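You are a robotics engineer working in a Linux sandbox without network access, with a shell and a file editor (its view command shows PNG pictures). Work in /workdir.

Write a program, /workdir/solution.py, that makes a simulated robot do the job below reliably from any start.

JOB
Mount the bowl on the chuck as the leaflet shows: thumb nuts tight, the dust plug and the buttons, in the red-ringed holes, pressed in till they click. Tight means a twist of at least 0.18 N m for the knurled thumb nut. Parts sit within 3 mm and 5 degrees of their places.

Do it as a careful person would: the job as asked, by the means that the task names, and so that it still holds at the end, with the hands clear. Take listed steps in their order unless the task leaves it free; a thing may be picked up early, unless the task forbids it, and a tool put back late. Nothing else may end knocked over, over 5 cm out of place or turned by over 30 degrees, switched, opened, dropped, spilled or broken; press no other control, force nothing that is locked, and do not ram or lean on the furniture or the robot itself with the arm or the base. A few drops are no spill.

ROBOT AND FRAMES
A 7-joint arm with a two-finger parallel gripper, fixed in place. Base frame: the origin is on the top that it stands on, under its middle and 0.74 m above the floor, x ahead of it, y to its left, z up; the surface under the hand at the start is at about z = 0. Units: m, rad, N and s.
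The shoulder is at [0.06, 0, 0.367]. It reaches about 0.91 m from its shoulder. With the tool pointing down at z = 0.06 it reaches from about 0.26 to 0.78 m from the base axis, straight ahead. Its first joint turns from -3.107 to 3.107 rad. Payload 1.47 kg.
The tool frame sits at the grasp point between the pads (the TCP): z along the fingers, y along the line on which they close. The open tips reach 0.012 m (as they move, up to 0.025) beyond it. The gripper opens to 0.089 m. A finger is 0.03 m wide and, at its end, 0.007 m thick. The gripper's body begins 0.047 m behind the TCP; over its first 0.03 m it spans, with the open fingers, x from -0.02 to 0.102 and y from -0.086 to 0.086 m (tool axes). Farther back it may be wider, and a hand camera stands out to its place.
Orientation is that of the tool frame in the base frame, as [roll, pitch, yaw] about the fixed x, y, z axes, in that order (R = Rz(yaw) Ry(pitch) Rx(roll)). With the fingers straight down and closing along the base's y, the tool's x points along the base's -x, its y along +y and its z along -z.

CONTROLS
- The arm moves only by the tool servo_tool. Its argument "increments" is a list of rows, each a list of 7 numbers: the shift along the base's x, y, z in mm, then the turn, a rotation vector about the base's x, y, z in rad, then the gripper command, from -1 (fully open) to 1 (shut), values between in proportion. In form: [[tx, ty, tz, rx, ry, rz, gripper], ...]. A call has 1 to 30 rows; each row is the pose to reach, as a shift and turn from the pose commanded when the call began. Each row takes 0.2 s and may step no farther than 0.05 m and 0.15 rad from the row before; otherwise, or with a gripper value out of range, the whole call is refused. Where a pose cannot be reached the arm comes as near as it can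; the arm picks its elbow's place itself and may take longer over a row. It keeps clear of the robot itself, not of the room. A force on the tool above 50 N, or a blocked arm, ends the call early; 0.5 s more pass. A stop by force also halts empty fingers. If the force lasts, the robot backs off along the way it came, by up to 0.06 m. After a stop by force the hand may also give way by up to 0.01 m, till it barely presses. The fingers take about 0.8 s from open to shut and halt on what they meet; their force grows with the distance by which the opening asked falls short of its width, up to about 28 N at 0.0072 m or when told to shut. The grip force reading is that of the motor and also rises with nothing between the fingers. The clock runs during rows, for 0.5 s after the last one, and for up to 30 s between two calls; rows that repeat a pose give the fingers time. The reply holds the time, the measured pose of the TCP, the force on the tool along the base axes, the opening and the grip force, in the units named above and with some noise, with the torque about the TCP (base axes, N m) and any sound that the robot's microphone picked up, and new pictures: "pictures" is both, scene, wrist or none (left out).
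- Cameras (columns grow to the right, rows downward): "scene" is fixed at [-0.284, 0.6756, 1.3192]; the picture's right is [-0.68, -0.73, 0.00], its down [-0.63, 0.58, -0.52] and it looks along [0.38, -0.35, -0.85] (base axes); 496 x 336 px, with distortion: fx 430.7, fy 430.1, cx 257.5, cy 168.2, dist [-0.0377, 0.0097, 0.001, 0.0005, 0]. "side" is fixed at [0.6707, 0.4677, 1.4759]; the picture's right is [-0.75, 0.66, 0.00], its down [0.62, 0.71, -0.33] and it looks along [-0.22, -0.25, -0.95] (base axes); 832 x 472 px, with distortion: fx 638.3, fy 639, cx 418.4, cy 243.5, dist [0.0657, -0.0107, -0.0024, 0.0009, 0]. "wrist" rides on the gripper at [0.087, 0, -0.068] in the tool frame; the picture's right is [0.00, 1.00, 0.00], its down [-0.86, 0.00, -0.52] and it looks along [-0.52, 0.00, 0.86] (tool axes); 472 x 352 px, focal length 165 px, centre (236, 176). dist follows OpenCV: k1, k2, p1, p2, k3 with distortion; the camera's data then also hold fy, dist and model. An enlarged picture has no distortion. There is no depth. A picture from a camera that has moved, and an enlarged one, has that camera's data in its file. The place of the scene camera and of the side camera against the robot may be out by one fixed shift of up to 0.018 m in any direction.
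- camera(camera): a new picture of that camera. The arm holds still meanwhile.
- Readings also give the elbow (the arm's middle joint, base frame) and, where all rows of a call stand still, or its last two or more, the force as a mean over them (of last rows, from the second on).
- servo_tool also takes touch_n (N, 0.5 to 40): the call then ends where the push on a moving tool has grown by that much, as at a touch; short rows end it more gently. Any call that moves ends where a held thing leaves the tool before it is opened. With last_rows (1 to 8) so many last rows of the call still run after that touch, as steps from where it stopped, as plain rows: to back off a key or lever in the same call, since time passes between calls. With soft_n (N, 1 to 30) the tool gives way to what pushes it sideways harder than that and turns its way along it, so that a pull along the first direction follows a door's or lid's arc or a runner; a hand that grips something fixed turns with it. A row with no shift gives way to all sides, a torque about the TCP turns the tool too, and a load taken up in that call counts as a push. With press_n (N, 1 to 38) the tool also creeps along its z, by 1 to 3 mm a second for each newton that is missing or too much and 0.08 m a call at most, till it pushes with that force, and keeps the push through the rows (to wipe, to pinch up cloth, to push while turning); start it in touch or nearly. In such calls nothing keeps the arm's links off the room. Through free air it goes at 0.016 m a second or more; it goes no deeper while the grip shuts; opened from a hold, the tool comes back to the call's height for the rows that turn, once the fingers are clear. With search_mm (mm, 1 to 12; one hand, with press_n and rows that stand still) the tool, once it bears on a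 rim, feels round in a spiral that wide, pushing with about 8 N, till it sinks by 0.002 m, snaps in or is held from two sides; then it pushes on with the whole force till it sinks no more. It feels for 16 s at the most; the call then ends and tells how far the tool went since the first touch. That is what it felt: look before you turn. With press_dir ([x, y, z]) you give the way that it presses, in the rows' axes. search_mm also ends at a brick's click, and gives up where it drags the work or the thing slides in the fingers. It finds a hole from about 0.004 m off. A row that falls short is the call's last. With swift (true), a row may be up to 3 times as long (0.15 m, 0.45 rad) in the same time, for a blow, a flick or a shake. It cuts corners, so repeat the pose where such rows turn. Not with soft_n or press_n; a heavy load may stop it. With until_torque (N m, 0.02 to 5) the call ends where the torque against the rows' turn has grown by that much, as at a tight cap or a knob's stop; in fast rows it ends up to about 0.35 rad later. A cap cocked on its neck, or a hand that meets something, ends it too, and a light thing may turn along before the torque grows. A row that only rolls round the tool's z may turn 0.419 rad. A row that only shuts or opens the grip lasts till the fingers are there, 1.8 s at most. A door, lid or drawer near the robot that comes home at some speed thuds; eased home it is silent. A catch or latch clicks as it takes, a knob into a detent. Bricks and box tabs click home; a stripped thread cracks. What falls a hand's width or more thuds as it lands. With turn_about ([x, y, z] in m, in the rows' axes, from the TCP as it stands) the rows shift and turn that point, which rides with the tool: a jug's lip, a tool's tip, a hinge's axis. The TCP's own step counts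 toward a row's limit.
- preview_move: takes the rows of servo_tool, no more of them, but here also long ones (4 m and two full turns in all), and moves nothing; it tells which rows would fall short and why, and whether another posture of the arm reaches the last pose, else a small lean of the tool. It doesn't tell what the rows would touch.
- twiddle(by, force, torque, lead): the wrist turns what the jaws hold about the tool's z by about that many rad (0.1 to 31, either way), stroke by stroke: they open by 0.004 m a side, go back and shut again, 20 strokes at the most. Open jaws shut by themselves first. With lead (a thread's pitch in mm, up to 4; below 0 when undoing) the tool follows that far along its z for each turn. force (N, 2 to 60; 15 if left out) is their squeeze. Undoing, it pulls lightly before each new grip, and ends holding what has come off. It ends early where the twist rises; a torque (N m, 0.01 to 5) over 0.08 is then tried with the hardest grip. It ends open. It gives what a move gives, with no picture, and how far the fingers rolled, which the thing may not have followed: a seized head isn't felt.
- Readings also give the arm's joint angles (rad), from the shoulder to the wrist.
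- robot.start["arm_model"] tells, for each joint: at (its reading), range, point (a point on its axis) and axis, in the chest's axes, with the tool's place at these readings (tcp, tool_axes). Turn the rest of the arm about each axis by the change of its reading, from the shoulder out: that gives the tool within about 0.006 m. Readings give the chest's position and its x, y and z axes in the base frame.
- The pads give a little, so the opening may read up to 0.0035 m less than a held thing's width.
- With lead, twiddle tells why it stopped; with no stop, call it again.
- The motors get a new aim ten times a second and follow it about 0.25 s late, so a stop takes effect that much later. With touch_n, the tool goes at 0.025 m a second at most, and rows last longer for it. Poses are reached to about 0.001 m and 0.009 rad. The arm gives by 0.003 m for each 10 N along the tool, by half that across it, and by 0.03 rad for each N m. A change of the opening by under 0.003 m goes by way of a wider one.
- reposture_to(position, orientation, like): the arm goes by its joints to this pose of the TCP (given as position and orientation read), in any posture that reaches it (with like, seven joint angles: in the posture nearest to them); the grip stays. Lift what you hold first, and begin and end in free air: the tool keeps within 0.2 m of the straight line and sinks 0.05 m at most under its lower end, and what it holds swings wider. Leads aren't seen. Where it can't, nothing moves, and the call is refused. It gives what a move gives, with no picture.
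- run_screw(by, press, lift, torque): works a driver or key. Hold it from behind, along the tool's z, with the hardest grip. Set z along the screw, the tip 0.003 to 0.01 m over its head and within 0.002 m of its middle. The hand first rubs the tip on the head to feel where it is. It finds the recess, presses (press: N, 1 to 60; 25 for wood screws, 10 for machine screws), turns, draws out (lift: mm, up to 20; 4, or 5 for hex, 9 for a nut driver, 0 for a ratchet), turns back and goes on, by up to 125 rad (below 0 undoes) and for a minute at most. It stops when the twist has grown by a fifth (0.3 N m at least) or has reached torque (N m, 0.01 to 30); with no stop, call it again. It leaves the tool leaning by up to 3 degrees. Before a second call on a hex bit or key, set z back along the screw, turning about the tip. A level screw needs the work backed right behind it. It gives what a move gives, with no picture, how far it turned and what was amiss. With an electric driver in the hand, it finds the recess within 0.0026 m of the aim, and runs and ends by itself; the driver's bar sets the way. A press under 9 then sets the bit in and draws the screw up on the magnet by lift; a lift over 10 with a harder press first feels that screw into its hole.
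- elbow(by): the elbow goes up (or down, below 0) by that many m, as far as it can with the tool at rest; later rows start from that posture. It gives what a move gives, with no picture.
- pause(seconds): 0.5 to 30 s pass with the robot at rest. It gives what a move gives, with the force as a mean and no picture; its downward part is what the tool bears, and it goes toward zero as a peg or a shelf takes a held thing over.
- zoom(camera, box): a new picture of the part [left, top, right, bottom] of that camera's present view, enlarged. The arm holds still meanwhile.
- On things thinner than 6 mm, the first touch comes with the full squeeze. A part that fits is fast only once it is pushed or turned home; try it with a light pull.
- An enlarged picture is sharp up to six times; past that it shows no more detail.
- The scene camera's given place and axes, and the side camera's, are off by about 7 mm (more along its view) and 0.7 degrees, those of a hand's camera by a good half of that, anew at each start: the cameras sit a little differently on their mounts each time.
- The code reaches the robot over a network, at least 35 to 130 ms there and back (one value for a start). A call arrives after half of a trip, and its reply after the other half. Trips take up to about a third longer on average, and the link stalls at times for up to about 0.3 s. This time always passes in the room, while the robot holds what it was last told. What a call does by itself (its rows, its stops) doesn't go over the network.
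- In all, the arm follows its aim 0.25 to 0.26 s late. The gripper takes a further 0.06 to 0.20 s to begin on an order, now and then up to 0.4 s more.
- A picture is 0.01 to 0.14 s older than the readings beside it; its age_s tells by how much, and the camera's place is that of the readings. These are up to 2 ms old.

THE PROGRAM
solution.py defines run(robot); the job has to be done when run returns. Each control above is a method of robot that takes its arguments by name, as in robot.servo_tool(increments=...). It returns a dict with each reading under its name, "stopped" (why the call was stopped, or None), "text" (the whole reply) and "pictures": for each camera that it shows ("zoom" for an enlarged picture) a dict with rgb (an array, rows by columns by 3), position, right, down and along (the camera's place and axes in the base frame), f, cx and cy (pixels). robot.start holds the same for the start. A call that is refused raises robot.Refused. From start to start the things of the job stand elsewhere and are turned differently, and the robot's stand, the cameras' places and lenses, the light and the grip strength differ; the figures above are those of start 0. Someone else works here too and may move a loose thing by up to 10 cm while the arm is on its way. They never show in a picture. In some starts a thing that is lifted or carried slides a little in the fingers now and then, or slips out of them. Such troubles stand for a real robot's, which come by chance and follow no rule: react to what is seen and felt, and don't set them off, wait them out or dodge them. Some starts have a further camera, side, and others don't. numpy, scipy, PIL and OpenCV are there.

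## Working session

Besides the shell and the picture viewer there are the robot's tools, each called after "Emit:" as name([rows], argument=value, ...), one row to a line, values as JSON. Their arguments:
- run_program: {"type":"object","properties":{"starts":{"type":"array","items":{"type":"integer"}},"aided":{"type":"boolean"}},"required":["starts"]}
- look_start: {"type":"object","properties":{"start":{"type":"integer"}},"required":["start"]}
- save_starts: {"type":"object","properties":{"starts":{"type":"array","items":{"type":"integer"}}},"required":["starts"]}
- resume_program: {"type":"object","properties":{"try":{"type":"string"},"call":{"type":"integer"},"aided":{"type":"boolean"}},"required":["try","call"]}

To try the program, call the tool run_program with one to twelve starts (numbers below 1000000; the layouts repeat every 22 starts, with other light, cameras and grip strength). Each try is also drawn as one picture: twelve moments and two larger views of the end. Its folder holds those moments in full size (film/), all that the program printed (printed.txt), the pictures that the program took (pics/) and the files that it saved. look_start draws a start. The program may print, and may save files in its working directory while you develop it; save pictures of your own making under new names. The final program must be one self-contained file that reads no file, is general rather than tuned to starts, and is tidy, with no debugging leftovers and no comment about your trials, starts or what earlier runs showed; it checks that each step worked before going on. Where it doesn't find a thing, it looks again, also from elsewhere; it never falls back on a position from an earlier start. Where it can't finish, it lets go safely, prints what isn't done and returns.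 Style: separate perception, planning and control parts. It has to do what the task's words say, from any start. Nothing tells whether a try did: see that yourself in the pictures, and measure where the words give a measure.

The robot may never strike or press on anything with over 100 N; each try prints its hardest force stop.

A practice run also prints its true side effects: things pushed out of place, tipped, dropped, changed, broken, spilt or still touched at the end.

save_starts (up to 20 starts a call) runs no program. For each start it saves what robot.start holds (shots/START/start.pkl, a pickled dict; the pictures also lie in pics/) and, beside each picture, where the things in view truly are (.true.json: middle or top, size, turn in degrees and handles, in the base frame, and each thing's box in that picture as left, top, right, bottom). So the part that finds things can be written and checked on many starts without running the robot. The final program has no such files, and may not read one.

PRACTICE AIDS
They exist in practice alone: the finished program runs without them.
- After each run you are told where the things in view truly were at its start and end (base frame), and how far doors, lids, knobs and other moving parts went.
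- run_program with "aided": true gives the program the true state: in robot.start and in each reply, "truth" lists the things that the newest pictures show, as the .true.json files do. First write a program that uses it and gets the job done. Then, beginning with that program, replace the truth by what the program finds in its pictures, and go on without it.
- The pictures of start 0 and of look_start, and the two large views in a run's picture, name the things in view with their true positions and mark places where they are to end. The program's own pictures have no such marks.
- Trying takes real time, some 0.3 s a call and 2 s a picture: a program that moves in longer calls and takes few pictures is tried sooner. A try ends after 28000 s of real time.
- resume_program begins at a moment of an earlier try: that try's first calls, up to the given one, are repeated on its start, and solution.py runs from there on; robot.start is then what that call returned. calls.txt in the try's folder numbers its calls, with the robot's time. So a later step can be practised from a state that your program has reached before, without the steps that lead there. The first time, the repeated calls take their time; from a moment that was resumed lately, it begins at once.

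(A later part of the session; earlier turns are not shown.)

```bash
cd /workdir && cat pics.py pics2.py state.py; ls runs/052_start130/pics | head; ls runs/052_start130/pics | tail -4; awk '{print $4}' runs/052_start130/calls.txt | sort | uniq -c; cat dev.py; cat devres.py; cat tmp/sa.py tmp/sb.py
```

```text
import sys,glob,re
from dset import *
def zoomfiles(run):
    calls=[int(l.split()[0]) for l in open(f'runs/{run}/log.txt') if ' zoom ' in l[:12]]
    files=sorted(glob.glob(f'runs/{run}/pics/*_zoom.png'),key=lambda f:int(f.split('/')[-1].split('_')[0]))
    assert len(calls)==len(files),(len(calls),len(files))
    return dict(zip(calls,files))
if __name__=='__main__':
    ims=[]
    for a in sys.argv[1:]:
        if '_' in a: Z=zoomfiles(a); continue
        c=int(a); c=min(k for k in Z if k>=c)
        im=np.array(Image.open(Z[c]).convert('RGB')); cv2.putText(im,str(c),(5,22),0,.7,(0,255,0),2); ims.append(im)
    sheet(ims,4,size=(378,282))
import sys,glob
from dset import *
def zoomfiles(run):
    calls=[int(l.split()[0]) for l in open(f'runs/{run}/calls.txt') if 'zoom' in l and l[0].isdigit()]
    files=sorted(glob.glob(f'runs/{run}/pics/*_zoom.png'),key=lambda f:int(f.split('/')[-1].split('_')[0]))
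    assert len(calls)==len(files),(len(calls),len(files))
    return dict(zip(calls,files))
if __name__=='__main__':
    ims=[]
    for a in sys.argv[1:]:
        if '_' in a: Z=zoomfiles(a); continue
        c=int(a); c=min(k for k in Z if k>=c)
        im=np.array(Image.open(Z[c]).convert('RGB')); cv2.putText(im,str(c),(5,22),0,.7,(0,255,0),2); ims.append(im)
    sheet(ims,4,size=(378,282))
"""state.py run call -> tmp/state.py holding the last dumped state at or before the call"""
import sys,pickle,zlib,base64
D=[d for d in pickle.load(open(f'runs/{sys.argv[1]}/data.pkl','rb')) if d['tag']=='state']
print([ (d['call'],len(d['mounted'])) for d in D])
d=[d for d in D if d['call']<=int(sys.argv[2])][-1]; print('using',d['call'])
open('tmp/state.py','w').write("import zlib, base64\nSTATE = pickle.loads(zlib.decompress(base64.b64decode('%s')))\n"%base64.b64encode(zlib.compress(pickle.dumps(d))).decode())
000_scene.json
000_scene.png
000_side.json
000_side.png
000_wrist.json
000_wrist.png
002_zoom.json
002_zoom.png
003_zoom.json
003_zoom.png
984_zoom.json
984_zoom.png
998_zoom.json
998_zoom.png
     73 preview_move
    385 reposture_to
    448 servo_tool
     12 twiddle
    376 zoom


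# ---- development wrapper (not part of the final program) ----
import pickle, time, traceback, os
np.set_printoptions(precision=4, suppress=True, linewidth=200)
LOG = []; DATA = []; N = [0]; CUR = {}
def log(*a):
    LOG.append(' '.join(map(str, a)))
def say(*a):
    log('!!', *a); CUR['said'] = CUR.get('said', 0) + 1
    if CUR['said'] < 9 or a[0] != 'setback:': print('[%d]' % N[0], *a)
SKIP = {"joints allow a turn about the tool's z of",'text','pictures','truth','elbow','chest position','chest axes','joint angles','clock','position','orientation','force','moment','grip_width','grip_force','stopped','mean force','stops so far'}
class Spy:
    def __init__(s, robot): s.r = robot; s.start = robot.start; s.Refused = robot.Refused
    def __getattr__(s, name):
        def call(**k):
            N[0] += 1
            try: r = getattr(s.r, name)(**k)
            except s.r.Refused as e:
                log('REFUSED', name, str(e)[:150]); N[0] -= 1; raise
            if 'truth' in r: CUR['truth'] = r['truth']
            if name == 'zoom': CUR['pic'] = r['pictures']['zoom']; log(N[0], 'zoom', np.round(k['box']), r.get('position')); return r
            if 'position' not in r:
                if 'short' in r['text']: log(N[0], name, r['text'][:200])
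                return r
            opts = {a: b for a, b in k.items() if a not in ('increments', 'position', 'orientation', 'like')}
            if name == 'servo_tool': opts = (len(k['increments']), np.round(k['increments'][-1][:3], 1).tolist(), round(k['increments'][-1][6], 2), opts)
            if name == 'reposture_to':
                opts = np.round(k['like'], 2)
                if np.abs(np.array(r['joint angles']) - k['like']).max() > .15: log('   posture differs', np.round(r['joint angles'], 2))
            if name == 'twiddle' or 'out of reach' in r['text']: log('   joints', np.round(r['joint angles'], 2), r.get("joints allow a turn about the tool's z of"))
            log(N[0], '%.0fs' % r['clock'], name, opts, '->', r['position'], 'F', r.get('mean force', r['force']), 'M', r['moment'], 'w %.1f g%.0f' % (r['grip_width'] * 1e3, r['grip_force']), (r['stopped'] or '')[:75], {a: b for a, b in r.items() if a not in SKIP and not a.startswith('stopped')} or '')
            return r
        return call
def traced(cls, name, show=lambda *a: ''):
    f = getattr(cls, name)
    def g(self, *a, **k):
        log('==', name, show(self, *a)); return f(self, *a, **k)
    setattr(cls, name, g)
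D_ = lambda t: '%s %s %s' % (t.kind.name, t.stance, t.spot[:2, 3])
traced(Handler, 'inspect', lambda s, t: D_(t)); traced(Handler, 'take', lambda s, t, seat: D_(t)); traced(Handler, 'put_down', lambda s: s.hold.ends); traced(Handler, 'make_room')
traced(Handler, 'search', lambda s, k, *a: k.name); traced(Job, 'fit', lambda s, t: D_(t)); traced(Job, 'mount', lambda s, t: t.kind.name)
_rec = Handler.recover
def recover(self, thing, setback):
    say('setback:', setback, D_(thing) if thing else ''); return _rec(self, thing, setback)
Handler.recover = recover
_trav = Handler.travel
def travel(self, ways):
    w = _trav(self, ways)
    if w is None: log('   no way')
    elif len(w.poses) == 6: log('   shove', w.poses[2][:3, 3], w.poses[3][:3, 3], 'cost %.1f' % w.cost)
    elif w.hold is not None:
        g = w.poses[2]; log('   way: ends', w.hold.ends, 'cost %.1f tilt %.2f open %.0f' % (w.cost, np.arccos(min(1, -g[2, 2])) * np.sign(g[2, 0]), 1e3 * (w.opening - w.hold.width)), 'goal', g[:3, 3])
    return w
Handler.travel = travel
def dump(job):
    T = lambda t: dict(vars(t), kind=t.kind.name); sc = job.scene; lens = job.eye.lens
    return dict(tag='state', call=N[0], start={k: v for k, v in job.arm.robot.start.items() if k in ('arm_model', 'chest position')},
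                chuck=job.chuck, seat=job.eye.seat, mount=job.eye.mount, lens={k: getattr(lens, k) for k in ('size', 'focal', 'centre', 'cast', 'level', 'frame', 'given')},
                bare=np.packbits(sc.table.bare), outline=sc.table.outline, fixed=[(s.frame, tuple(s.half)) for s in sc.fixed], things=[T(t) for t in sc.things],
                seats=[T(t) for t in job.seats], mounted=[job.seats.index(t) for t in sc.mounted], opening=job.arm.asked_opening)
def restore(spy, S):
    K = {k.name: k for k in KINDS}; T = lambda d: Thing(**dict(d, kind=K[d['kind']])); new = lambda c, **k: (lambda o: (o.__dict__.update(k), o)[1])(c.__new__(c))
    spy.start = dict(spy.pause(seconds=0.5), **S['start']); arm = Arm(spy); arm.asked_opening = S['opening']
    pts = level_grid(shift(0.2, 0), 1.0, TableMap.STEP); n = pts.shape[0]
    sc = Scene(new(TableMap, points=pts, bare=np.unpackbits(S['bare'])[:n * n].reshape(n, n) > 0, outline=S['outline']), [Solid(*s) for s in S['fixed']])
    job = new(Job, arm=arm, eye=new(Eye, robot=spy, arm=arm, lens=new(View, **S['lens']), mount=S['mount'], seat=S['seat']), scene=sc, planner=Planner(arm.chain, sc),
              hold=None, taken=None, chuck=S['chuck'], seats=[T(t) for t in S['seats']])
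    sc.things = [T(t) for t in S['things']]; sc.mounted = [job.seats[i] for i in S['mounted']]
    return job
_mount = Job.mount
def mount(self, seat):
    DATA.append(dump(self)); return _mount(self, seat)
Job.mount = mount
STATE = None
#DEVX
def run(robot):
    t0 = time.time(); spy = Spy(robot)
    try:
        job = restore(spy, STATE) if STATE else Job(spy); CUR['job'] = job; main(job); say('done')
    except Stuck as e: say('STUCK', e, job.left_to_do())
    except Exception: say(traceback.format_exc()[-900:])
    finally:
        try: job.stand_clear()
        except Exception: say(traceback.format_exc()[-400:])
        print('calls', N[0], 'real %.0fs' % (time.time() - t0), 'cpu %.0fs' % time.process_time())
        open('log.txt', 'w').write('\n'.join(LOG)); pickle.dump(DATA, open('data.pkl', 'wb'))
STATE = True
_restore = restore
def restore(spy, S):
    return _restore(spy, STATE_A if spy.r.start['clock'] < 1000 else STATE_B)
_fp = find_perched
def find_perched(views, kind, scene, frame, reach, without=None):
    f = _fp(views, kind, scene, frame, reach, without)
    say('perched', kind.name, len(views), f and f.middle); return f
def main(job):
    n = len(job.scene.mounted); kind = job.seats[n].kind
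    job.scene.things = [t for t in job.scene.things if t.kind is not kind]
    job.arm.asked_opening = job.arm.opening; job.arm.rise_to(.2)
    job.mount(job.seats[n])
_note = Scene.note
def note(self, view):
    _note(self, view)
    self.things = [t for t in self.things if t.kind is not BUTTON or CUR.get('fetched') or np.linalg.norm(t.spot[:2, 3] - (.267, -.355)) < .07]
Scene.note = note
_pd = Handler.put_down
def put_down(self):
    t = _pd(self); CUR['fetched'] = True; return t
Handler.put_down = put_down
import zlib, base64
STATE_A = pickle.loads(zlib.decompress(base64.b64decode('eJztXXtcE1cWnvCUthK6de1aq6FWq0jBunV966C0jsrKrtjWLtpigEBCIUlDooBuk6qgtLFWG63butYq6upWii9Eiya+29WqRSi+ugbqVl1Q8VFFm5KddybJPO6oQdhfzh95zNxv7vnOd86dmTv53ZiClvxhDoTbXy19zIF6eabFHJyrl+sVFnNQmjw725KwGt+g01uwFuFpSkWuPlKryVXpVRq15Q1LH8T61MD6hqfjY1wf4NpZlxcpdWUKc5hcl5OSo0lXZOPwALmegNwa1rihYs1RxHqo6Klp1a/FInDZj8qmufK7SJxkR9hbO8zvIPD7Rer4DfmVCHxtD3z8eKYZgR131m57VNpHYQ7WydWZCuxQ2NFsHTQvLYqa/yESR35Q4Fuh37/m3PPbc0gclF9zfvWc3gruttYNR69Ih2/5DxIX9nKlZLW6H1/bu/NUjc+fV6BbT5vGZcxM4WiLeqnVqNR6yku4tGJiQ2H3CgQijf6gANm9/mhoiqYqEoE3XEmTvRcWiMBV2qG/vLOI3F0Wuf/TNT++gsCKPy5LCbllQeATHedOkAz9iNi9d8mlurLilYi1JvTrhDeOpCPw4Znjnx1iawTavf9C4JfbL0Ug1lO2hst341sQeHfXDp8EGHqhJIPkeapciqOX7wjcxCRxNR8XEIEPRRyOenNFV3eO1pUnXzr+xPq+6G5Ieeb9L95GAdNTTm7852ckGu9zDAIfix17cV23C4h1/qH62XHbTcTuw3GJJf/Y8ypibajJODbq+hOI9WxBHVLaaSaJ7vRj5YnkIgQ+mn1T9kzMDPe+XQ7T2Ux5rjCH5Gar0hU4y2LCFGitpGkt7NGxrpw1d9vZgzCa/nqNJjtFnqegI0QdFYH7kv24y0xthZs8/BH00mAwB6cpDWlvWcyd1YYcbX5sSppGp4jNMWTrVXKdTp5vMT+WolOkadS5ep0hTW/5CK11vKXFHKpOJ5p8ZEmACi3xklTLPEuSpU+CJCEoIajIohxgDk7X52sVGCggY7CleD6xP9AsGW5JTEwc70QNf0mA9JbU4njTE72tFU7nVTj8UkCpvS7OSvn+84jonsHdaqjtMNWO2j+qY/3gluub6O/u1sSx3budBXXDHJSrQIcc5YvKgRgt5WB3UnGom+9Edf7ye7R7ZVd9/XP5MdYBtdvH79+UD8Nf73lS9o8Z1qI5i29c7BYFKxN6F9Wj7ZCgAeNPbDHAw36KChumT4LHnzr/duPmfOuBrkuW6jcbrGPKC/+4A20X1WF1TEjdJCuQm8E5GoOa38/SmLCCMZ3j4OufLCuZmNZg7Tfn8ecPmu3W0JtJ20Y8Xg6n9axajIVR/3j1+E0F0fDgf+c9aayMh6EeypeD9k6AXzgDb565cah17G+SF2O4cTeU76DHgacdMGy6tHwTmJ9B2Qp1Lj6SB+WqChQsDgegX0aYA1SMDFGOYsuPiJMS4tDTyHciEBka9KzDcVw0DBEZmC1Nj6PecVRImkKt13G5g8HwHkw5cURXGQQMPcHlsgWdAkUWNkx8vXmZ9eRq7Yj/nlxOSpWtmI6ezZT90VEBdVWuQysCY5wxgJ9xfNCNzPfiLEVoC5SlTp7D5q5LbmjVgONPbXgKztvyTDMmU/hPC7qgssFzbP/6/OXyLfCR/ndv4FUT8eSJ5O31I6G40dIfyqOtXYJeC4/ZfMoK2aoM/Sb1sY4Jr++O4ZwVyZextOn/t76/W1J9SqCKqLTMVE1XqC3K2QZzUKqcLcATChMJwQ39mUPCLLYhYXRhIn+vfvOb3/zmN7/5zW9+85vf/OY3v/nN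bw/KBv2KTUpcXuh0MxMPwuhksybRiGYeBMyKcPAgZKyIFh6ElBXh5EGEsiNM3IhAdoSNGyERjYDYEXYehFE0AhaNkIlGsAvClybsgvCJziGIiRvxEAXhqylYdLBkrAi+mmIXhC+8HBXCg/AL4mF+QVjNyIpoa4KY8A0iBGkhmfEgAr0QuJ8mboSHIA6yVxtPJ14I/Bh2HoTRK0hGUYJgCBmgIMs6GMmwSsEEaSF6wxCBgIIQvWEtJYCCmIjesE2AgtiI3rCWMJggdqI3DCEDE6SJ6A07thRMkGaiN+zYoWCCOFxiC4XXXRDs2ELhdRfEQSFM3AgOQWzcCBZBjALhdRfEDgnnu7sgWEsqBFzmLkgzAIIhiMO4rwVyZTGXMQRxwPuc1DF4EAxBWuA6LKwyEYJYmzDqMnGCOMhY8CA8BHGS8QYXBEUaqTBzmbsgTmcgFW1OYwjidBl4hdDGg3CvENpM3AiPCgFAeAhCmZ3HLQ9BnFS0uc1DECcdbU6jBXFDgAnCRIAJYmxtQWzciLYuCB3efcCCUOG1CSC8K8RuFHNSxykZ+SV8YBVi4+mEKcgdIAmZgjQDScgUxEFFGFwQGvHAh6xf3AURQgSiDmFHvyhCkCa2exEbTydY7I1eCDsPwmhjuw3jE0RqY7tF4qspiQliuUXikxA32AsihJB5IUwCCO/7SZsAwpu6XcgtohlDF77w4oZTtzG64gsvbjIiPq4ICIY3lEC4xlK+CsGNujZ2MRFCSEiEyy2TEMRIuO5yyyaEgEmyaFcwmCAyEgE7W6RggkhJBPouBRMklESg7+fABAkk29CyCyIklGi0IkIIiELAIgQhEPQoYRNCwKQfdHHZhRAyEkFTBxHEhH8ArhAp5TlFHaRC7JR7YBVCI+hgCSECKa50sEzCiGbqA5ggEporqCB0YtGZJSSIhOZKhVdQEJorsCBGiiuwILBoQWRMQbZ9CEEBQggpUxCTUGvURkkpzyWACOdtJ6NCbMIACSOVQAoQInODOLQRoAAhtxtUI4DeEKl0M/VRUG+IVJoesgT1hmyk0jRYCCBphhhVJAMRxClh1IQMRBCjnZHhUhBB4GajK8OFJr4gwhHYRUQKUoB0Tdgh4ZlI3OhBykEigK4Z6MKTgRSg66rHTiaMSQjiZLhldKUxjxlpiC2QDgGvwU4PAxDEw8AFYYaZ17yuX0UIwhCG17yveE1CEC+ETQhh9ETYhRD3KohDtCCuW1u/IDx2r4IwzF8h3OYXBLdfRQvSIlqQFqNoQcBO6kxEoGhBTKIFsRnFCmKHxQrSJBMrSJNUrCDNUrGCOGDRghhFC4J3JITwqhCQu0gPE0J4D1kmAYT3kGUT6sQLYRdCGD0RYBNfohCEIJ+5EGAV4hA9VdYsdqqMfuoHJKGEPK5LfJMQhGzlktImhDCSrWhh7EIImBSBjhaYIM0MImCCtHjcXfBaKEmdRgAOWc2M8AohyLBSiAvAQ5ZpBvH+LvCQZaMUB64QO6kgegCwqWFnE5mK2KSnEIKc4qT6kAoTCXVHhAqrTj56prwKFNaQFITMRKCZECfTTCCzFEZ3BCycKDATYRP8IQzkcQ6xCf4mAvI4h9hB7qM9HqpKnYJueTxUJcc8PvN4qEr9boHP3BEgN+tMQRyu0YXHmILQowovwk0QKETiFHTL/Rme1EaGmcfcH6qGNpNh5jH3k/pthzCC9ZeL/MESjzCyIPgHbJgFwV/sMtEI1p+S8iJYf0rKi2D9KamJD8EqiI23E/EIIwvCzouAWRD8Jx6ZaASbIPyJxSYIP4JNEP5UZBNE4LwjHmFkgfAj2ILFj4AkVpFe+c1vfvOb3/zmN7/5zW//h4YvbheqMeizVWr2ZfgCiGX44rDWY+t2YqsjRk5dWI+/lyKXYJbv00Y8cgFmtMe/k4saqvIU6dgKoHwr/k18Yv27dUgDvTJftXLcotM77PC5yh5nrgz8yWPFPtc6mHUFnUqRuiqYbE8v5Egdb5Hzzq8VF3YDrfinnIEvZSiweGN8h4ruhQ0TK1bA+HKGKKgkvsNvUScKOh1lbpqJOVawn9g0D33lXfDQg5a7XRSkz0Vr3899pi7cuw2UPup2FNr+5z5fCJCjjgtEzldroTrWX6uakGoSQY7YYmMyoQ6Cbyp6SEyIXCkRwYRY6XKjd8KV3B+TW1/lIPIvajmZBNy52jz5JjeTExNSI14fslUEk+T0Yef+tOBjJpOd4x4LiJ5XxNw0GGujnn1/CRcxe26XL8NPcpJLObu75n0ecterMHY7RJAjskvLZFLJJHevMh2MPnDpryFnOZl8E6a2rr7FzYSI8FoRTFg0oQ4CxCS8jmBAekozCd7Xe2vp0zU0A6odtR8JbjygfqGybSccF7nYR25Wfs5DrrQbEr52x642lHBc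TE6MnL+3Kw+T0fUl67RHDrahhKMYlJwnSoTq46b1IrR+QRVMbvdi+u4z1Xkl19rHCOdF7vSd72KnRHOT6zkyeLmWh9xDG+G8mIxd2WPX7zKPcDLZGfHa5tevtsERzmss/k9FrGVKN7p0rFQ7an/jK9O+HPj9iradcFzkKt9OfV/JQy7xxo0Ff9m0rA0lHBeTJ0ccLbzCwyTklUe/+kaxmmOpeF8lnMIcoleq1Jn4XyjgS8+/pVKnW8whqQa9XqO2mINytRr+tfOpjj1dGbljU8fFKs8KcrUbiqzqWbSmhpMwP1F3wuaQXL1cnaawmEMNWp0qU6lHPU/NNuhI3uWBL3yYPHYSTK4QL899SzHDUmwO1Sp0aUr07rHY3CFDrkLbK3ItCRD2jwHT8U8GNCRZSyQQlLUUe/kYfbmXUCwbfdiQ/NVmzlDMiGqUSwYdeSChyFqBefoZ9rIScxfnPySzMDmgG8k/qwTdXpy1Bn9di74mQFnr8LcHRHdWVceUMRM9b4pd7XZu3bxy0DOHfUf3X+cahxbHtBbdvF6Lplaf8bxJdrU7e2Ha7thrp31HN2/X5IXWq6+2Et0j9d1fXJJUw0m35qDj28Hhtb6j+6w+Y8jMHuDqmsO0iszIVI1cl24BZF02nPSCZjFbUqassH8Lu7Og2kFQF+el5I9Wfus71sGZPzmvxIKLbA7TKw05qZFqgx6UtbeXo/OnT/9vl+85td47wjHwGFTlO9YX7cadq14UUcln7ye1BwX3g9RxpznpflG2K/n2oe98R3f9nfWls6YltVIl3057LEexoZaTri0qf9S4TB9W8j+Trk7d9oaISg5K1czIvvd0tk+YlXu3Vx0n4ajGgQkVqdW+I/xJU4VUf/iVVkrnrls+C6s9/iMn3eufrn1vY7/9vqO7rsO6wx9MHttKdKtvRY6d8hy3ur9sSdG+dPE939EdliQ5/PSh2FaqXn1Ec48Xl5/jvuxI7D1z7ry9vqP7wbNnCrY8Mq6V6J7rOUUzMpKb7sumrAOy+aWcd4L3TRd6szJ69InnwQerwCz5DOGxasifj63SzLlo7d55eNL2RedpP6OnFGRNqv0BJrdbqXbU/mnZkmi4b73v+N4NjYsIOyp8LlKYg7H/gaPuIMmLj3QD9k+W2YZM4Qj46qnH8v2RZTol137eCND/EAiS1rEBAGnNRbJ7z/6d5s47xUnycnxMSdLPQvNQ5W2DJNfs7njt62FantndG1WzHLOO7mkfJLlmFI9M7jWgaPNxzhnFJd8v/XZ9U/tS0isdVz7aMvITnlksqPfff78iLumhkwS6kPDVc7zxGMfOYJOOPifpq2dHbYqkr55XtCmSvpojby2SQJd/XDUZti1MG648zVmTPXt92uvV1FWcJPFnHF/7fuC5L5InXvhcVZDJTXLn4l2TMnfubB8kuQaez6eWdSyYUMs58Hx9M2brooX72jfJj6fqf+jbUMVJ8s3GqetUH7QTklyj674Ffyu7vfoY5+jaNO/Wv7/b2k7SlYtkzNKsXbI13CQXSzsO7zu5nQw8XKeQcbK1Qz9srOI8hejydm8d9E0x51xCuyA5SVafdS6xlpNk9bWNF8rLHz7JX+7nFHK/N80+vhhQmEPxf2MnfrGbAGF/CJ4QiG7VaBVqlTrTgsDle58z/X1ckiH2f/ZuGn8=')))
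import zlib, base64
STATE_B = pickle.loads(zlib.decompress(base64.b64decode('eJztXXl8FNUd3yvZhCpLUakHsGlLNYrQYjgsBF40rQtdCYeWD4I1bJJJdkOyG/YAgseOYMDQtUQdpAeFiihSFbkUgsiOymXBC0QuWwYBIwZ1wSIRY6Zz7+7svJl5pED4uL8/dnZm3nfe7/v7/t6b9zKTt7hlfnatgbMHidyIOeiqICIZgaAriBERS6mrqooY+ZSJO+IPEmyRzqVuLBDMqfEFPEGPz0v8gch1GARzgJsGftLcvbCPA+x9qIFe0CuIRbJd/urial8ZVsXBTa4gB4k2P7Hzm02DDjmim/+SuXPJwRIHODjqj+P/NHCeo8BkGu3Pmni1A6xZWzR6S3M/B4gtGjW1eN8KR0HGyEdGGgc/iUUy/C5vBcZeir0ameX7zeM3PtrgKBC+YNxRwy3j6DeuOuQoMNTuOfrMrBsweNnoP9/90pa/5pijIPu3G43PeH+pVvbsHM+Jm49izNED+Ijy+4shZRkva3web1D0EqxYP6a5ruf6eLzEL5ie04uuy/qrKfQLB1gy+MZttc+94gC7Zhasw/t7+dNrFnbedGhpgQNEXszqd/3xWgfYbXAf/OOLU/jT+7pmsLwc0Tduy5lIXjvIAbYP7xbLfKxR1+mPS0buOrm81RHdwpbqu9oB1r32yxPj9rzPkLS4pnsCIscU3xnxEkl8NmLDfQPAgw5wdM97/3xn0SPJHKMbGk/fs+Z95nT0Bvb6HznAV0+NfT1/4I959MF+87ZYHvY5wIkjG3dPqHvUEV35bfbkxshDwsWnV/3Mnb3HEd3PHsvt5YhS+YtORFdN5E//O1zy6ooHxzHocs4c0Wv5dOXrFnbinkdFz7FIZqDKU4ZxLOt5w5jGUlpDKEcn+hLjcn/L50z6B32+qmLXdEyKkHjVhMaS6Eb8qFguOUIqXoZCkYxSd6h0MhHp5g1V19T2LS71+bG+1aGqoMfl97tqichlxX6s1OcNBP2h0iDxJNPYuZJExOot44s8STgNdUShsYSYQ4wlcp1Gp8VpmU24+0cyyoK1NRgLMpXfStQ/yp83R4z5RFFR0e9oxrgPpyFIlNQX4oYG8pWTtqFg088H7qDpr4Do8qkriL/8vfse8XhULCeeL3l+c8Hbn62S9pMtBjmeWo5g3IhYAhjT5bjz3ANZWu5bk0kVMG6O+WmfBWcY935//NnCvNHl4Cyd/19X+Qgwb+GQd+aPmQEy9o+/esK95dFetpWWjUy57dH7cloyw2BH7+VXfFnnALPzX2j4SePw6EMDen11Q3Y46lk9Le8tptyKbf1On+o0S8Ndwc2Mal/Iq+4nbeqy5a7fFIGhjf9+YpunOXpqUHGubSYVnXTw7oldLa+CllWfVrUy9d7ZQqypmGuM+snqrMPD7gOGsz//ZvuwO6KvfLB9a1W/CdHut2080oXBfZM33r/Z0wx6WWrJW+pXRfWFswrzBrie3BLwzMAUHDYxO0MjJk9ChrhvU8qPLvuM/KUnCVs+EOU+5rYDuS4Thi5c032qrEDccqjMUswb9MPcYWFcDXh1AV9VOQ9j7nABpaCLoIY3T+feHFgWPTFmfc89Ty8XpKrCpjJ3M3c/pldgXHX5mRbBMi7vr8640DLTNLeAmM2UYFj6XdVK7sblxo9ce81TqwZEP//F6BmM3GD+8a4fMrKBHm8fA0sPfQSe/9UCrI2RWyxnuPWZWUcfuQtUN323/OSuLdK+iCPGNR3awqSNbWHekrWD9ulMywrPVMxLuGeGIpYSl1KAR9YV8YKH+iV2CQ8odQm31xWp15q2tKUtbWn7IVkWMsKOjLCRqAhrC3IlNDICkKgIdLeMbagIA02iIsTZin6ztqIijDSOCgEUKsKG7NYbqLIbW8IUIqTNhip7eBaqW3YyTKIhzJSNQqykwIicKIYcVMAF6VBwVISVRK4EuY60pS1taUubqmWNqmijW94/efX9OeUTcEMWbrCd2ThFDQFoJaNUEGFFhNrdT7kOtRu/XRGhNoKxKSLURohWRYTa4MKsjMDhCKMyglSpBB0RRkYAZIRdEUGpIJQFUUMoC6KGUBZEDaEsiOrQWBGhOgYNI7sFFBGwFsIOA+1IRNhhIFoLYQfAaC2EnfcgthAm5RBbCGiBCULBiNCoXZaZ8RcoIqBdFjPBsCsioJllfxi1yzKbKdQuy9iC3GW1IndZD0EQFBRhh0gIv4eYUiRs45ip3UOADNHCBRzlHhLjshPlHkLx2amCkAtC8Y7icIQ8vCTf+EmVSlLrsKkKktJCKN5RhJs6xTuKcFOP8Y7qEKRNqC3GO6pHEKG2FqFaFYQoCM7X1ipUi8MRoiAkX1ubUC2pUok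UJLOIMOsTJCbUJlSrQxCxg8T5anUI0irURvLVIgoCkAUByILYkQWxIQnCXlxnCxEFIXlqCILEeASCIC08AkGQNj58CIIw1M00kiBi0HA4QiYIw8AqJhjMZILQpI1GE4T+Xowy1GSC0NIu1GSC0NIu1GSC0NIu1OSCSLtQkwsi7UJNLoi0m2A1yRC5IGK0E0zGSi6IQnjDyc8SlAVJCi/AjYlZoCxIkiNW5moJbioLIg9vOMFNiCB4MsKWUAdEENIANYggFBwBEUQNoSxIuoUomZ4WIrO0ICiCtJgAp0ASAocjjExcFOY7pEol4vA72SgVBPtgyJ6CUBUEV5oXqwnCPlBJnSKpCcK9NhaWIzSfdqYS0UKkEsE1EKlESK1KkAThDHDXTahK89Ganfc9HgHNp4pWWhotaQvCmTiwkoTRfvxMx4ev+gQRx99xt3AtBBBc1y+IXUAA3YLYBITUmWoKYhUQUoZpCmIWEJLsmoIYRQlERfQIwpeRFNFEhAWERB3XQgDhqpKGpBbCLiAk6pQOBO+HbkFsoh+i6npaCClWpk8Qq+i5GCxNQcyi51Ke6EDwnkvBwjUQRslzvYJIiSVlFqWNEDwXw6sliFHyXAyvliBGGlUQI40qSPxvDHoFif/RR8p3XBvRJn3TI0jCBFVnC0mYoPJq1Gi9x2ONX5Vp8mcnMTHTEMQWlzksdHYagtjiMgM+BGYNQWxx0QAfAqOGIPa4aGInoSGIPS6BXdiqvi+TIyBiAoLivKNUEA8ICPEewiPVBBkmtKM2AcEFTVUQOw7i2Sfer1QFsVHheC7ZaB2CWGPheMOz0zoEMbcmNCM7rUOQ+KiH4jsTkj2qKoiEEMb8LB91QcIShB9laQsCJAQdlbJYXRA62XQIIkPoEESG4KV4QAWR8jwEVynMWcqIl9RCpIx4KU1EWIbQfpcMyBDar9EpCqJqioKoWooguBYiRRBSC5EiCKXplhyhHV65INrhbb8g2uFNeWKoifjhCpIpF0Qz322HUAVJnT9rIVKfx+LICFIDkTpHp7TcSkFoCpKC0BQkLEdoCgIWowpiR24hph9uC0npsrTvCHZUQdJdVlqQtCCqdhEEsfGCmKDlLXJBHuYFgb/qb8NlguBhThD4P1L8hJQJwr3cxc6yYAhmTpMsCM7/U4sZKiQzpxEEiQoIKyeIESqkrUUUZDG/IYUJHlRIBiEIMo/fUOwEL3s8XEhmFiQI0sRvYmIkcAiCmQUJgnzNb1rESJAQBPvPUXyJ78U6bKJ7EJNelGsTL20VoRALy1oILvKCCgJkD4CkFwDhL8rJnuFRIi+4ILJneDGp5cMQTFontxAp0XAYBJe1kFaRFwlDGORdlqYgBnmXhWsJYpB3WaSWIAZ5lxXTEsQg77LajBqCGFK6LFIMAdxkXVaLEAkcjpB1WW0CglSphFY0SgURVkR0xLffv0J++z1mR337vUXn37ISEUaVOpQE0bjnhpERIBWhcZe2K7iljlASRB2hJAiuilASRB2hJAip7pYCglJHhJERANkrNryNN3anae+BPROZW9yZI1ojM7NmcFKsInwGDWAwZCNWkba0pS1taUtb2tKWtrS1y7jF7ay+ULDK41Vehs/EL8NXwJYefngDuzpizr3zPmG3k9b3PA4U9icN7dQEEspz+8Kihp7pWBm7AqjqQpRXLH/4sKNZWpnvQ/eIxw80UuCK2O87/6zymGzFvvg6mIdnXLnCcXgXEMpLCzmK13uc/vb79U2bdK34557GLWWosXhjYdb6nnXNY9YvAtxyhgxoaWHWVYwTM658N/HQ/axjMzbzh+Ywn2r05bRE65/HWpMmfRitt07n3jvvzVf00mfcvpEpfzr3RQ1y4nX1kTtPa6G2Lj+5a2QJjkCOP0ImMhEvwh2afZGY8LmyFIHJNZZxnfusfik14Za2j8mQY3voJhUm4wcOX1fy0iIok90jS7qM//VaBCYTyoYcGvXYgkQmG0ZcZuo9Z3bioVvZMt6Z7Uu4zN5bc79WIfcfMPqJukf/DCV3ahfLrhGBHJ9dNYlMNiaSO1eZBrVOn1HeA85k7j19d+TNeAayrm0M8BF+DoGJgibiRXQxkRjgnKeSZ89uGL3p2xf2isdTmM7+Ysf+U8fhTadDJByM3OWD/9Hg6LwPSm615bEH7Z/DyV34hIMxyc/uXdot82Mok6kjxm8+0QxncuETrs8cnoHURARbfvvYvLvinQAQy4nn+xau2/3r6zd27ISDkftPq6vTcBVyOwtOd5/y8usdKOFgTF7q/fL6D6+DM9k8rCFv3LatHSjhJAZ4cl8MqvcGb3tsl9Sk5EyHlb6+bHHTpdHDpZDb+8WcJV/fBCfX9c5Wc0CF3EXr4VKYjB56dvGI8p1QJkXWfq8/e+xC93BYJDP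o9ngruJ9Q4Jaen+zxlhGR7BqsIqfE5/Iz3y2BGp/68vl83SvzBR/is6TLjxS/k/MuEH1LLmcwTAnW3/TugHegwwh1rsmcI5mBoMtbihERa6jG76lwBxnPS6pCfoF6XaDPysEDxwJhkXhXYDI2jaiPWGswf6mbmUDWR7LKXR6mPBYgnAb2RwOmct9CTFQq5xsNBuZqvmlVROUC5vu5zLVe7rFj7sKun0DnWodqt/Vds/PD/0swKhcxTlYuZj/+wbrLRSCv+bqJrWPu5iNQuZQ5Xl/5LPf5HPPpNFQu4zZxwuZK1zRtvt275Y9d9/hRMHj0e0t8sz6T/P/ui4b8ipOfiMeBWE48/4G/8fSUez6CJny7+f7U5BlTtPguGF9jCt/MklAw6POeu8RXVv7h4693RqESF57Jm9/zvo/Pn8Sz3uze+8q9t2tKjEUy2N/uEFs9Tz+7LMT++lBVqEJHBM7TTHXh5pyVfjfsvGoEpF910ZHalWvZj3Ml2TCwONZDZXaEU4eHvlY+SqMrf7VjkISNyK8deX2k+5z90BH5/ltO/u1fKnOLDkUSNgq8++T223uojGdnbp1dV/L2G5cGSdjI418HjMt6rn4fOvJo7vHnY9s+vehKRrKD7lB1SY43FDz3/qe9f4L5HUu1m77xYnsEjbWnabZ32t+hSJ6vqWaHInm+pjcXimRU1+1SqExePbmjMP+e0/KHCPFyw5uGBe94oh46KuKmp9vPfyfbLpILMvxT7hy1F07yy7HBssGXOMnvPh3WaXXZASjJYPWdW4b8agk0XS8JkvuDS/67DIOT3D1kQHUXfMOlTfKFOyjCOBSert+FjHWT69+6tEmu/eiaCVelPL2Ml5ubHZ7/43GXOMlFN0R7GJe8ByXZ+VPs1ZpJl3i6zrpm7Ac9tsJJ9j/wpuuvXz590Uku10XyPM2dz/NgAItYuR/S5F+2cBrY33J0mhleGc5Mp9WZ5cx2dnL+yHmZ83JnZ6eNKe2rwbwebwUh/Z5qqO//AFrzJJA=')))
```

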